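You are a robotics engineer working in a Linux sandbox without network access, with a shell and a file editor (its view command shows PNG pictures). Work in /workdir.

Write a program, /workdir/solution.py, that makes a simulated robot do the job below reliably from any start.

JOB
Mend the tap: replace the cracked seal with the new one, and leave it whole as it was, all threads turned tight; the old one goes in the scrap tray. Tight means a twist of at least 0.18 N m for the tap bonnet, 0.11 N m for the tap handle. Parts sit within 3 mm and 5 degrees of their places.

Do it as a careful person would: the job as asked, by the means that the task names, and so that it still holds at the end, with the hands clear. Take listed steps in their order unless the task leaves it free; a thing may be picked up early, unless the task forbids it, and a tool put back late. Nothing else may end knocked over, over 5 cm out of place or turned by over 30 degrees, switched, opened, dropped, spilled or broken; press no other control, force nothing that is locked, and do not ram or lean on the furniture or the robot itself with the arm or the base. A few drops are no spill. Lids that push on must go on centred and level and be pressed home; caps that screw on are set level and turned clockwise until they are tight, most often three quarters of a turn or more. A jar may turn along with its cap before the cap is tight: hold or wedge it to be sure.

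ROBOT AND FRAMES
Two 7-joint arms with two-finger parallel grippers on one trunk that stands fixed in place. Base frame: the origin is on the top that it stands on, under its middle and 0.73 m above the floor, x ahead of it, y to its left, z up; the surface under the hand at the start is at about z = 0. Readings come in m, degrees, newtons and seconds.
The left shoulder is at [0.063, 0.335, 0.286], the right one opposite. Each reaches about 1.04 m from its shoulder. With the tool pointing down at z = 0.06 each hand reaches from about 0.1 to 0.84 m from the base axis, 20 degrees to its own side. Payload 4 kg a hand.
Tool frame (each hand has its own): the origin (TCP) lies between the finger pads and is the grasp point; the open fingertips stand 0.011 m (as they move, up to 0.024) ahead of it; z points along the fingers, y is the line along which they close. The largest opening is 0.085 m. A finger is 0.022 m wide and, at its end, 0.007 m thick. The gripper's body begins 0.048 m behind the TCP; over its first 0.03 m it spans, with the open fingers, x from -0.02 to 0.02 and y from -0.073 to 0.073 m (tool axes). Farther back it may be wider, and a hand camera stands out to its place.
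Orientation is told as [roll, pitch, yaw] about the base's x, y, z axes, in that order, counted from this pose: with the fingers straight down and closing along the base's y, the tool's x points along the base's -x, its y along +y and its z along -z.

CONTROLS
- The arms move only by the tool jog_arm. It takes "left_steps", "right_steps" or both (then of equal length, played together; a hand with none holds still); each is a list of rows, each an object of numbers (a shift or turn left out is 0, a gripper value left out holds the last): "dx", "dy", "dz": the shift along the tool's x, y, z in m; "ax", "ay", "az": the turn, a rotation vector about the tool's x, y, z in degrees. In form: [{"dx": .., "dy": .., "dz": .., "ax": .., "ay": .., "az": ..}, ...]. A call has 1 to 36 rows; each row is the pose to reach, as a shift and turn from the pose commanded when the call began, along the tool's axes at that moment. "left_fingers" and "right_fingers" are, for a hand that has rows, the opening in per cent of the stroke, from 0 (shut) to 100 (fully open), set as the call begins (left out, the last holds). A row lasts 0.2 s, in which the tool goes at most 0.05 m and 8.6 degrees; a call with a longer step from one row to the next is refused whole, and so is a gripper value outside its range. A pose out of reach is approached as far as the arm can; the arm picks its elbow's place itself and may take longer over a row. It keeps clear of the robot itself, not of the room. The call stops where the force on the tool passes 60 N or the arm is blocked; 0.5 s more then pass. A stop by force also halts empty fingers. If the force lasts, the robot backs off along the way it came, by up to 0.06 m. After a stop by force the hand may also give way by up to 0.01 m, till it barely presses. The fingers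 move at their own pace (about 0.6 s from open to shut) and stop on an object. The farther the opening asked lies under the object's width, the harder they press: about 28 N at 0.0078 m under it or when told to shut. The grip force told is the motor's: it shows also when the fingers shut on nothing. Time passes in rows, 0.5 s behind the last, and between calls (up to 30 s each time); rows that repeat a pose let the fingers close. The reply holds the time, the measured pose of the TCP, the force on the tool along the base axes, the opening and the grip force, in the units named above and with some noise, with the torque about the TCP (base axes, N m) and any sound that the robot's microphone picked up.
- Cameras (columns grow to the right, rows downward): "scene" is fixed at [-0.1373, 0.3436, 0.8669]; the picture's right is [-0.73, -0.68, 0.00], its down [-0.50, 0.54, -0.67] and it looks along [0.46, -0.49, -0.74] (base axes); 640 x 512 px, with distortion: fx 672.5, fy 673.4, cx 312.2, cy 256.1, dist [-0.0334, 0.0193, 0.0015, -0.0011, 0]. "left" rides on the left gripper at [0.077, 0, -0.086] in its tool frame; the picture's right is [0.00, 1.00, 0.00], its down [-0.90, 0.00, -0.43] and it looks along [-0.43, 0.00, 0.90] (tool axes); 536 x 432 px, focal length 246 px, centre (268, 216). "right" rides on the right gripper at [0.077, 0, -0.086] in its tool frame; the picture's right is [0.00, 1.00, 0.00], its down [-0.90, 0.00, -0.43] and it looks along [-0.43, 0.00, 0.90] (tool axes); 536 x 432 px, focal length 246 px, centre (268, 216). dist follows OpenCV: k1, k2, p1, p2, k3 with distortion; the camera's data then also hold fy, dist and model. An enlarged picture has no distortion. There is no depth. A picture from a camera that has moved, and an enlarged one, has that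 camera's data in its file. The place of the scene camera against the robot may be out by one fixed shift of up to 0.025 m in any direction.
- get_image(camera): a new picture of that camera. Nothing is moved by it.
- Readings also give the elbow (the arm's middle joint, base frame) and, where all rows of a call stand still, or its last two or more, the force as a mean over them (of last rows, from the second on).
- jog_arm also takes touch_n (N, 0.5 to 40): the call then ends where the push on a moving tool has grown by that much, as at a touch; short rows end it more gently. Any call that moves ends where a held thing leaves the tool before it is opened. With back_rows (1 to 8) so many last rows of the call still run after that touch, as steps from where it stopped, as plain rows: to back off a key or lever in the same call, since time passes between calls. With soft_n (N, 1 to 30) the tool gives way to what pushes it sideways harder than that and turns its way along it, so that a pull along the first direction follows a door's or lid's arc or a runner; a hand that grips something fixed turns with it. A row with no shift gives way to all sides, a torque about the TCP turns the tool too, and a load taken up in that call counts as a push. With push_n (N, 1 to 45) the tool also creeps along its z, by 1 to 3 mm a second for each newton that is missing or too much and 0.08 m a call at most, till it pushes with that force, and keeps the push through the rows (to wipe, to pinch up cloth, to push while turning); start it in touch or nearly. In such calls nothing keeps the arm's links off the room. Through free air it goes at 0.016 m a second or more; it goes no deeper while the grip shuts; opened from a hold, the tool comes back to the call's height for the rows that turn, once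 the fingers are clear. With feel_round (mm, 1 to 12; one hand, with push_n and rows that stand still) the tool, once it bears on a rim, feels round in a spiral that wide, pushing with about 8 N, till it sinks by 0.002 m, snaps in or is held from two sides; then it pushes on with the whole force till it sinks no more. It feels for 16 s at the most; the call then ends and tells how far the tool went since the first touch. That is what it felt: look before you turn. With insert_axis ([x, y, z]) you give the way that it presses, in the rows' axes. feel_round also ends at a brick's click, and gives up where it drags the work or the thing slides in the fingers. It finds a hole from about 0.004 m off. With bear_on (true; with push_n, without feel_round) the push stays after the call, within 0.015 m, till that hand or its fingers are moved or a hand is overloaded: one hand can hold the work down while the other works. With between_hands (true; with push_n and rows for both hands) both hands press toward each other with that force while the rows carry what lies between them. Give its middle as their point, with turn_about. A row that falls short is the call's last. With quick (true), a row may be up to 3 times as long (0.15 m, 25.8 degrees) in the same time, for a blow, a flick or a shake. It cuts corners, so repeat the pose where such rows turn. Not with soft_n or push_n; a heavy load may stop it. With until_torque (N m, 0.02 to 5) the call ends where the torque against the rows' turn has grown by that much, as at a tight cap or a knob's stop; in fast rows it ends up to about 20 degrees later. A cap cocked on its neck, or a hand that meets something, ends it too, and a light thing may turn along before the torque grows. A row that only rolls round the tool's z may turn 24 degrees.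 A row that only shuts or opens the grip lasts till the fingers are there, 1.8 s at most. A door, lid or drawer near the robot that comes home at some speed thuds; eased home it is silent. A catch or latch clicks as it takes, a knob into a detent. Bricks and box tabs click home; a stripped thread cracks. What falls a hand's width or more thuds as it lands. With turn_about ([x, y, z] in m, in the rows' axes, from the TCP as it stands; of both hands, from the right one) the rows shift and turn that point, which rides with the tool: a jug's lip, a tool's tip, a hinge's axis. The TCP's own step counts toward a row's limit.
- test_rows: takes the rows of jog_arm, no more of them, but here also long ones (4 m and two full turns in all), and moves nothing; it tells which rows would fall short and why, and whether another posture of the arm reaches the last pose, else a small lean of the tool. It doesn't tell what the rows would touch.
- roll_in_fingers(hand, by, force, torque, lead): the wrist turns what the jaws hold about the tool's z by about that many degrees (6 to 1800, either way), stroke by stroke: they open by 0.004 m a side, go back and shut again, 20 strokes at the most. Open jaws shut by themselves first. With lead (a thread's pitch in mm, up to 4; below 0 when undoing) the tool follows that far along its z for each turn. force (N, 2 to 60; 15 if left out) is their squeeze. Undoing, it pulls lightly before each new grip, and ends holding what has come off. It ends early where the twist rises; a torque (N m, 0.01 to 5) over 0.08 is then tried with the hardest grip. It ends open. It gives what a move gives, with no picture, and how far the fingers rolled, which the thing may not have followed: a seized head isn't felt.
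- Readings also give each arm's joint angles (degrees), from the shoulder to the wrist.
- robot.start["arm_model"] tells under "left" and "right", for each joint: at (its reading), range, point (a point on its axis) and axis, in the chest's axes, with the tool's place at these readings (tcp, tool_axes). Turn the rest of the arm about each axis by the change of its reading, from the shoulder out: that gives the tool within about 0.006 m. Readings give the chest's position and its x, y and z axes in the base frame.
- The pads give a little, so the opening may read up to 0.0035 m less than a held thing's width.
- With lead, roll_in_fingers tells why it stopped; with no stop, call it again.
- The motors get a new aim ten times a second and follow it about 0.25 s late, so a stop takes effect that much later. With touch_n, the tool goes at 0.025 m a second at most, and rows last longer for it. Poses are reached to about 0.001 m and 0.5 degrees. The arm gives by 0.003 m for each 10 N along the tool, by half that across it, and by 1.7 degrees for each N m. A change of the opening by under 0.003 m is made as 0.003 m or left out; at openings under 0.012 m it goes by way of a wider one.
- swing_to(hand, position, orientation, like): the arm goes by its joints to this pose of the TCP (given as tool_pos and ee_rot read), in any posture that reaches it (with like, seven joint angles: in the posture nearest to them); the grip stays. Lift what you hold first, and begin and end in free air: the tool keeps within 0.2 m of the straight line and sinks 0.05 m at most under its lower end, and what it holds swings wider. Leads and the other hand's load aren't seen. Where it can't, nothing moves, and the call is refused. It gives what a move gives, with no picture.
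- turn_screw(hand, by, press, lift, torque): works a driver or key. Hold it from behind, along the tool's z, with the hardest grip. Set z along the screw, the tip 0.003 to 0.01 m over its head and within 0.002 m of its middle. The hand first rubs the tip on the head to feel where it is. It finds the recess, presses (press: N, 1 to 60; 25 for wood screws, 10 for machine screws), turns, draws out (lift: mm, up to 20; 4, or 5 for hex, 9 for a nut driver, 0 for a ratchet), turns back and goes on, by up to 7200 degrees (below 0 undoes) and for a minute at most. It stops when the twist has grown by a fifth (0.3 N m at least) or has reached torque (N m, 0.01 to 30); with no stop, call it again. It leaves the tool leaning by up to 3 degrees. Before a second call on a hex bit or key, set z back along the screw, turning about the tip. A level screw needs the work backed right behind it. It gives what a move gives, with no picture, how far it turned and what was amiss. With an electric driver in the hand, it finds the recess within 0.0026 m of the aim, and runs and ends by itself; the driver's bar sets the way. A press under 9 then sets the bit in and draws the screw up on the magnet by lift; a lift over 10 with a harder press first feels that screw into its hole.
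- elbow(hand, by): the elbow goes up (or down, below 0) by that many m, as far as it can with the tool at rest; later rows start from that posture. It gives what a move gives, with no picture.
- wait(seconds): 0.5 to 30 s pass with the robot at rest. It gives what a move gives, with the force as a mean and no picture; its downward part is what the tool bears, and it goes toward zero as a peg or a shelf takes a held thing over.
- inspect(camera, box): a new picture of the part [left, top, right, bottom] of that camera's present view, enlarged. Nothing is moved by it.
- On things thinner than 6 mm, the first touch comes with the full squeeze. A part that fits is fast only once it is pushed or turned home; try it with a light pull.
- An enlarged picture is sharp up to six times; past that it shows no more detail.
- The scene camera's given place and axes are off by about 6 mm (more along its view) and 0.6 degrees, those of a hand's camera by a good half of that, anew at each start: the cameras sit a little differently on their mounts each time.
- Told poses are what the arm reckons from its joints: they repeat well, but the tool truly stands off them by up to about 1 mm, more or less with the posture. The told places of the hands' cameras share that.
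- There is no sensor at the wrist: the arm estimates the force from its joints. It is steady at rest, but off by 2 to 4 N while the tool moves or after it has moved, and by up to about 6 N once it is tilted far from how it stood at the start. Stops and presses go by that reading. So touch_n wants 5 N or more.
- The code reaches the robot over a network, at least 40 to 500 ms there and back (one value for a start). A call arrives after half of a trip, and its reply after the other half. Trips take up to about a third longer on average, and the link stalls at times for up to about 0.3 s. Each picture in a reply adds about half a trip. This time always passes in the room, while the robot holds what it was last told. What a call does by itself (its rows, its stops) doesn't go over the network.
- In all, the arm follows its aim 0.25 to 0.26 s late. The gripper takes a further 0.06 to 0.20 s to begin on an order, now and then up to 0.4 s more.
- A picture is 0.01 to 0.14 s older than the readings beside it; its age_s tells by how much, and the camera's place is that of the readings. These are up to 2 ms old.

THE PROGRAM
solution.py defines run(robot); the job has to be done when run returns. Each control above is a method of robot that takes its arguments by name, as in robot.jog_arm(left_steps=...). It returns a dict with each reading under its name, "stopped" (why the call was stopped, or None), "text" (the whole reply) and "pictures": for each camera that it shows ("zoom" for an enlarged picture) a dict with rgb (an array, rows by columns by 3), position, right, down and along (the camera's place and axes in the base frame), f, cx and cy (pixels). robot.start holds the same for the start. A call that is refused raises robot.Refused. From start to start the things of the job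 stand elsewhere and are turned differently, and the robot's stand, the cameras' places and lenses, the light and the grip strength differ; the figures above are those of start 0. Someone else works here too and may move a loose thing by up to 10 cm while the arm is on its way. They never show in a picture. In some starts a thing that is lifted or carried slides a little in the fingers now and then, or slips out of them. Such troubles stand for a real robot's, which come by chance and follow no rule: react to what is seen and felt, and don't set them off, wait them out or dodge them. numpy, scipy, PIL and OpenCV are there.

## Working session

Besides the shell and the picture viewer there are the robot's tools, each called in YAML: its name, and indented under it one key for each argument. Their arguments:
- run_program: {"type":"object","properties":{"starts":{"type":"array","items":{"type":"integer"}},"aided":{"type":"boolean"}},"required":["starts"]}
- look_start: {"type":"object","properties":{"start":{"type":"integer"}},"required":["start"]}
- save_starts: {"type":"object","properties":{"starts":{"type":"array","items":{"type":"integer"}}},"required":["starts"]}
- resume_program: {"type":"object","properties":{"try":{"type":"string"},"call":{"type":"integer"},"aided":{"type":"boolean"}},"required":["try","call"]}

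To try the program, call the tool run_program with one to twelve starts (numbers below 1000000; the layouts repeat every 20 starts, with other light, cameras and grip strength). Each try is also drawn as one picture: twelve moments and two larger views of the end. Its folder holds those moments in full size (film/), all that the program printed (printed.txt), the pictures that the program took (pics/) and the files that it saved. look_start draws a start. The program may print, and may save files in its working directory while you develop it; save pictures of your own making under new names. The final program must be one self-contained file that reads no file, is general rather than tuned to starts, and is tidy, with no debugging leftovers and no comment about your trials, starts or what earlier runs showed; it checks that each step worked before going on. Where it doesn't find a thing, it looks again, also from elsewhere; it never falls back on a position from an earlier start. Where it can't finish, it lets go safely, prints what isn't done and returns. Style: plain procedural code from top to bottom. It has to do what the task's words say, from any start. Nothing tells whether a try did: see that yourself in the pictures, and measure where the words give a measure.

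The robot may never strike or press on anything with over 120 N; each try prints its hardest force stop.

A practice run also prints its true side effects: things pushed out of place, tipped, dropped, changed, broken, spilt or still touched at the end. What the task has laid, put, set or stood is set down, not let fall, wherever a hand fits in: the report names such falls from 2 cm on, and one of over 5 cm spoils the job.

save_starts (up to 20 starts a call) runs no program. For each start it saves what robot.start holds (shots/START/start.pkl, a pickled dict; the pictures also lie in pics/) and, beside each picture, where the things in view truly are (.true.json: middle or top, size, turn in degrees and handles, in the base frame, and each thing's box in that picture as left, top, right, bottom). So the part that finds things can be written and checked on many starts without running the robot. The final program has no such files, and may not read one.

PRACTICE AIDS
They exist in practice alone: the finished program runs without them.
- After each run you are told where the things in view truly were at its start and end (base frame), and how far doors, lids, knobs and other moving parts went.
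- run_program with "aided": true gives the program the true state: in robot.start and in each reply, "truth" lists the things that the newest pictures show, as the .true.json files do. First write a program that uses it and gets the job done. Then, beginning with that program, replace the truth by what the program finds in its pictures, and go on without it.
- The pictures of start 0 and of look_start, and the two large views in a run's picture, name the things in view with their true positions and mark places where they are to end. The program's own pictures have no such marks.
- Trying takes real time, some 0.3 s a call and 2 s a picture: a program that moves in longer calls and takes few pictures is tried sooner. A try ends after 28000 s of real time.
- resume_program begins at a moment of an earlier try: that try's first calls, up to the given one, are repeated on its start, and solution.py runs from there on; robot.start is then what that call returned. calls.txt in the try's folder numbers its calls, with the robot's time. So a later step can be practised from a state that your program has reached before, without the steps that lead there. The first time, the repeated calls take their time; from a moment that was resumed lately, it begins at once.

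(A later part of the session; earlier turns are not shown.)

```bash
cd /workdir && cmp solution.py w/final_v2.py && cmp solution.py runs/073_start233/solution.py && echo "solution.py is the file that was just tested"; grep -c "DEV\|pickle\|truth\|open(" solution.py
```

```text
solution.py is the file that was just tested
0
```

View /workdir/runs/073_start231/film.png

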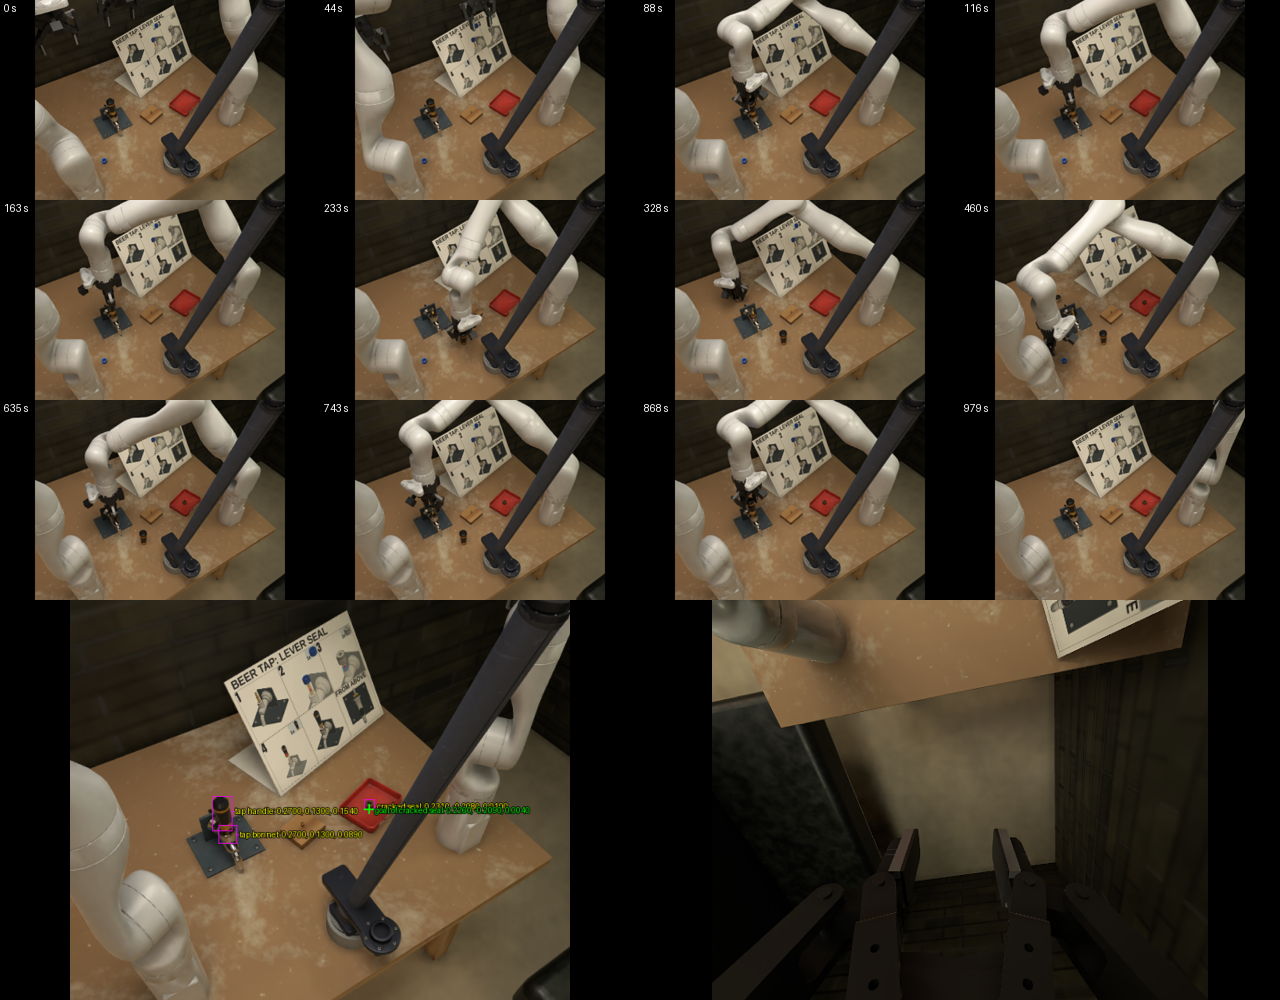

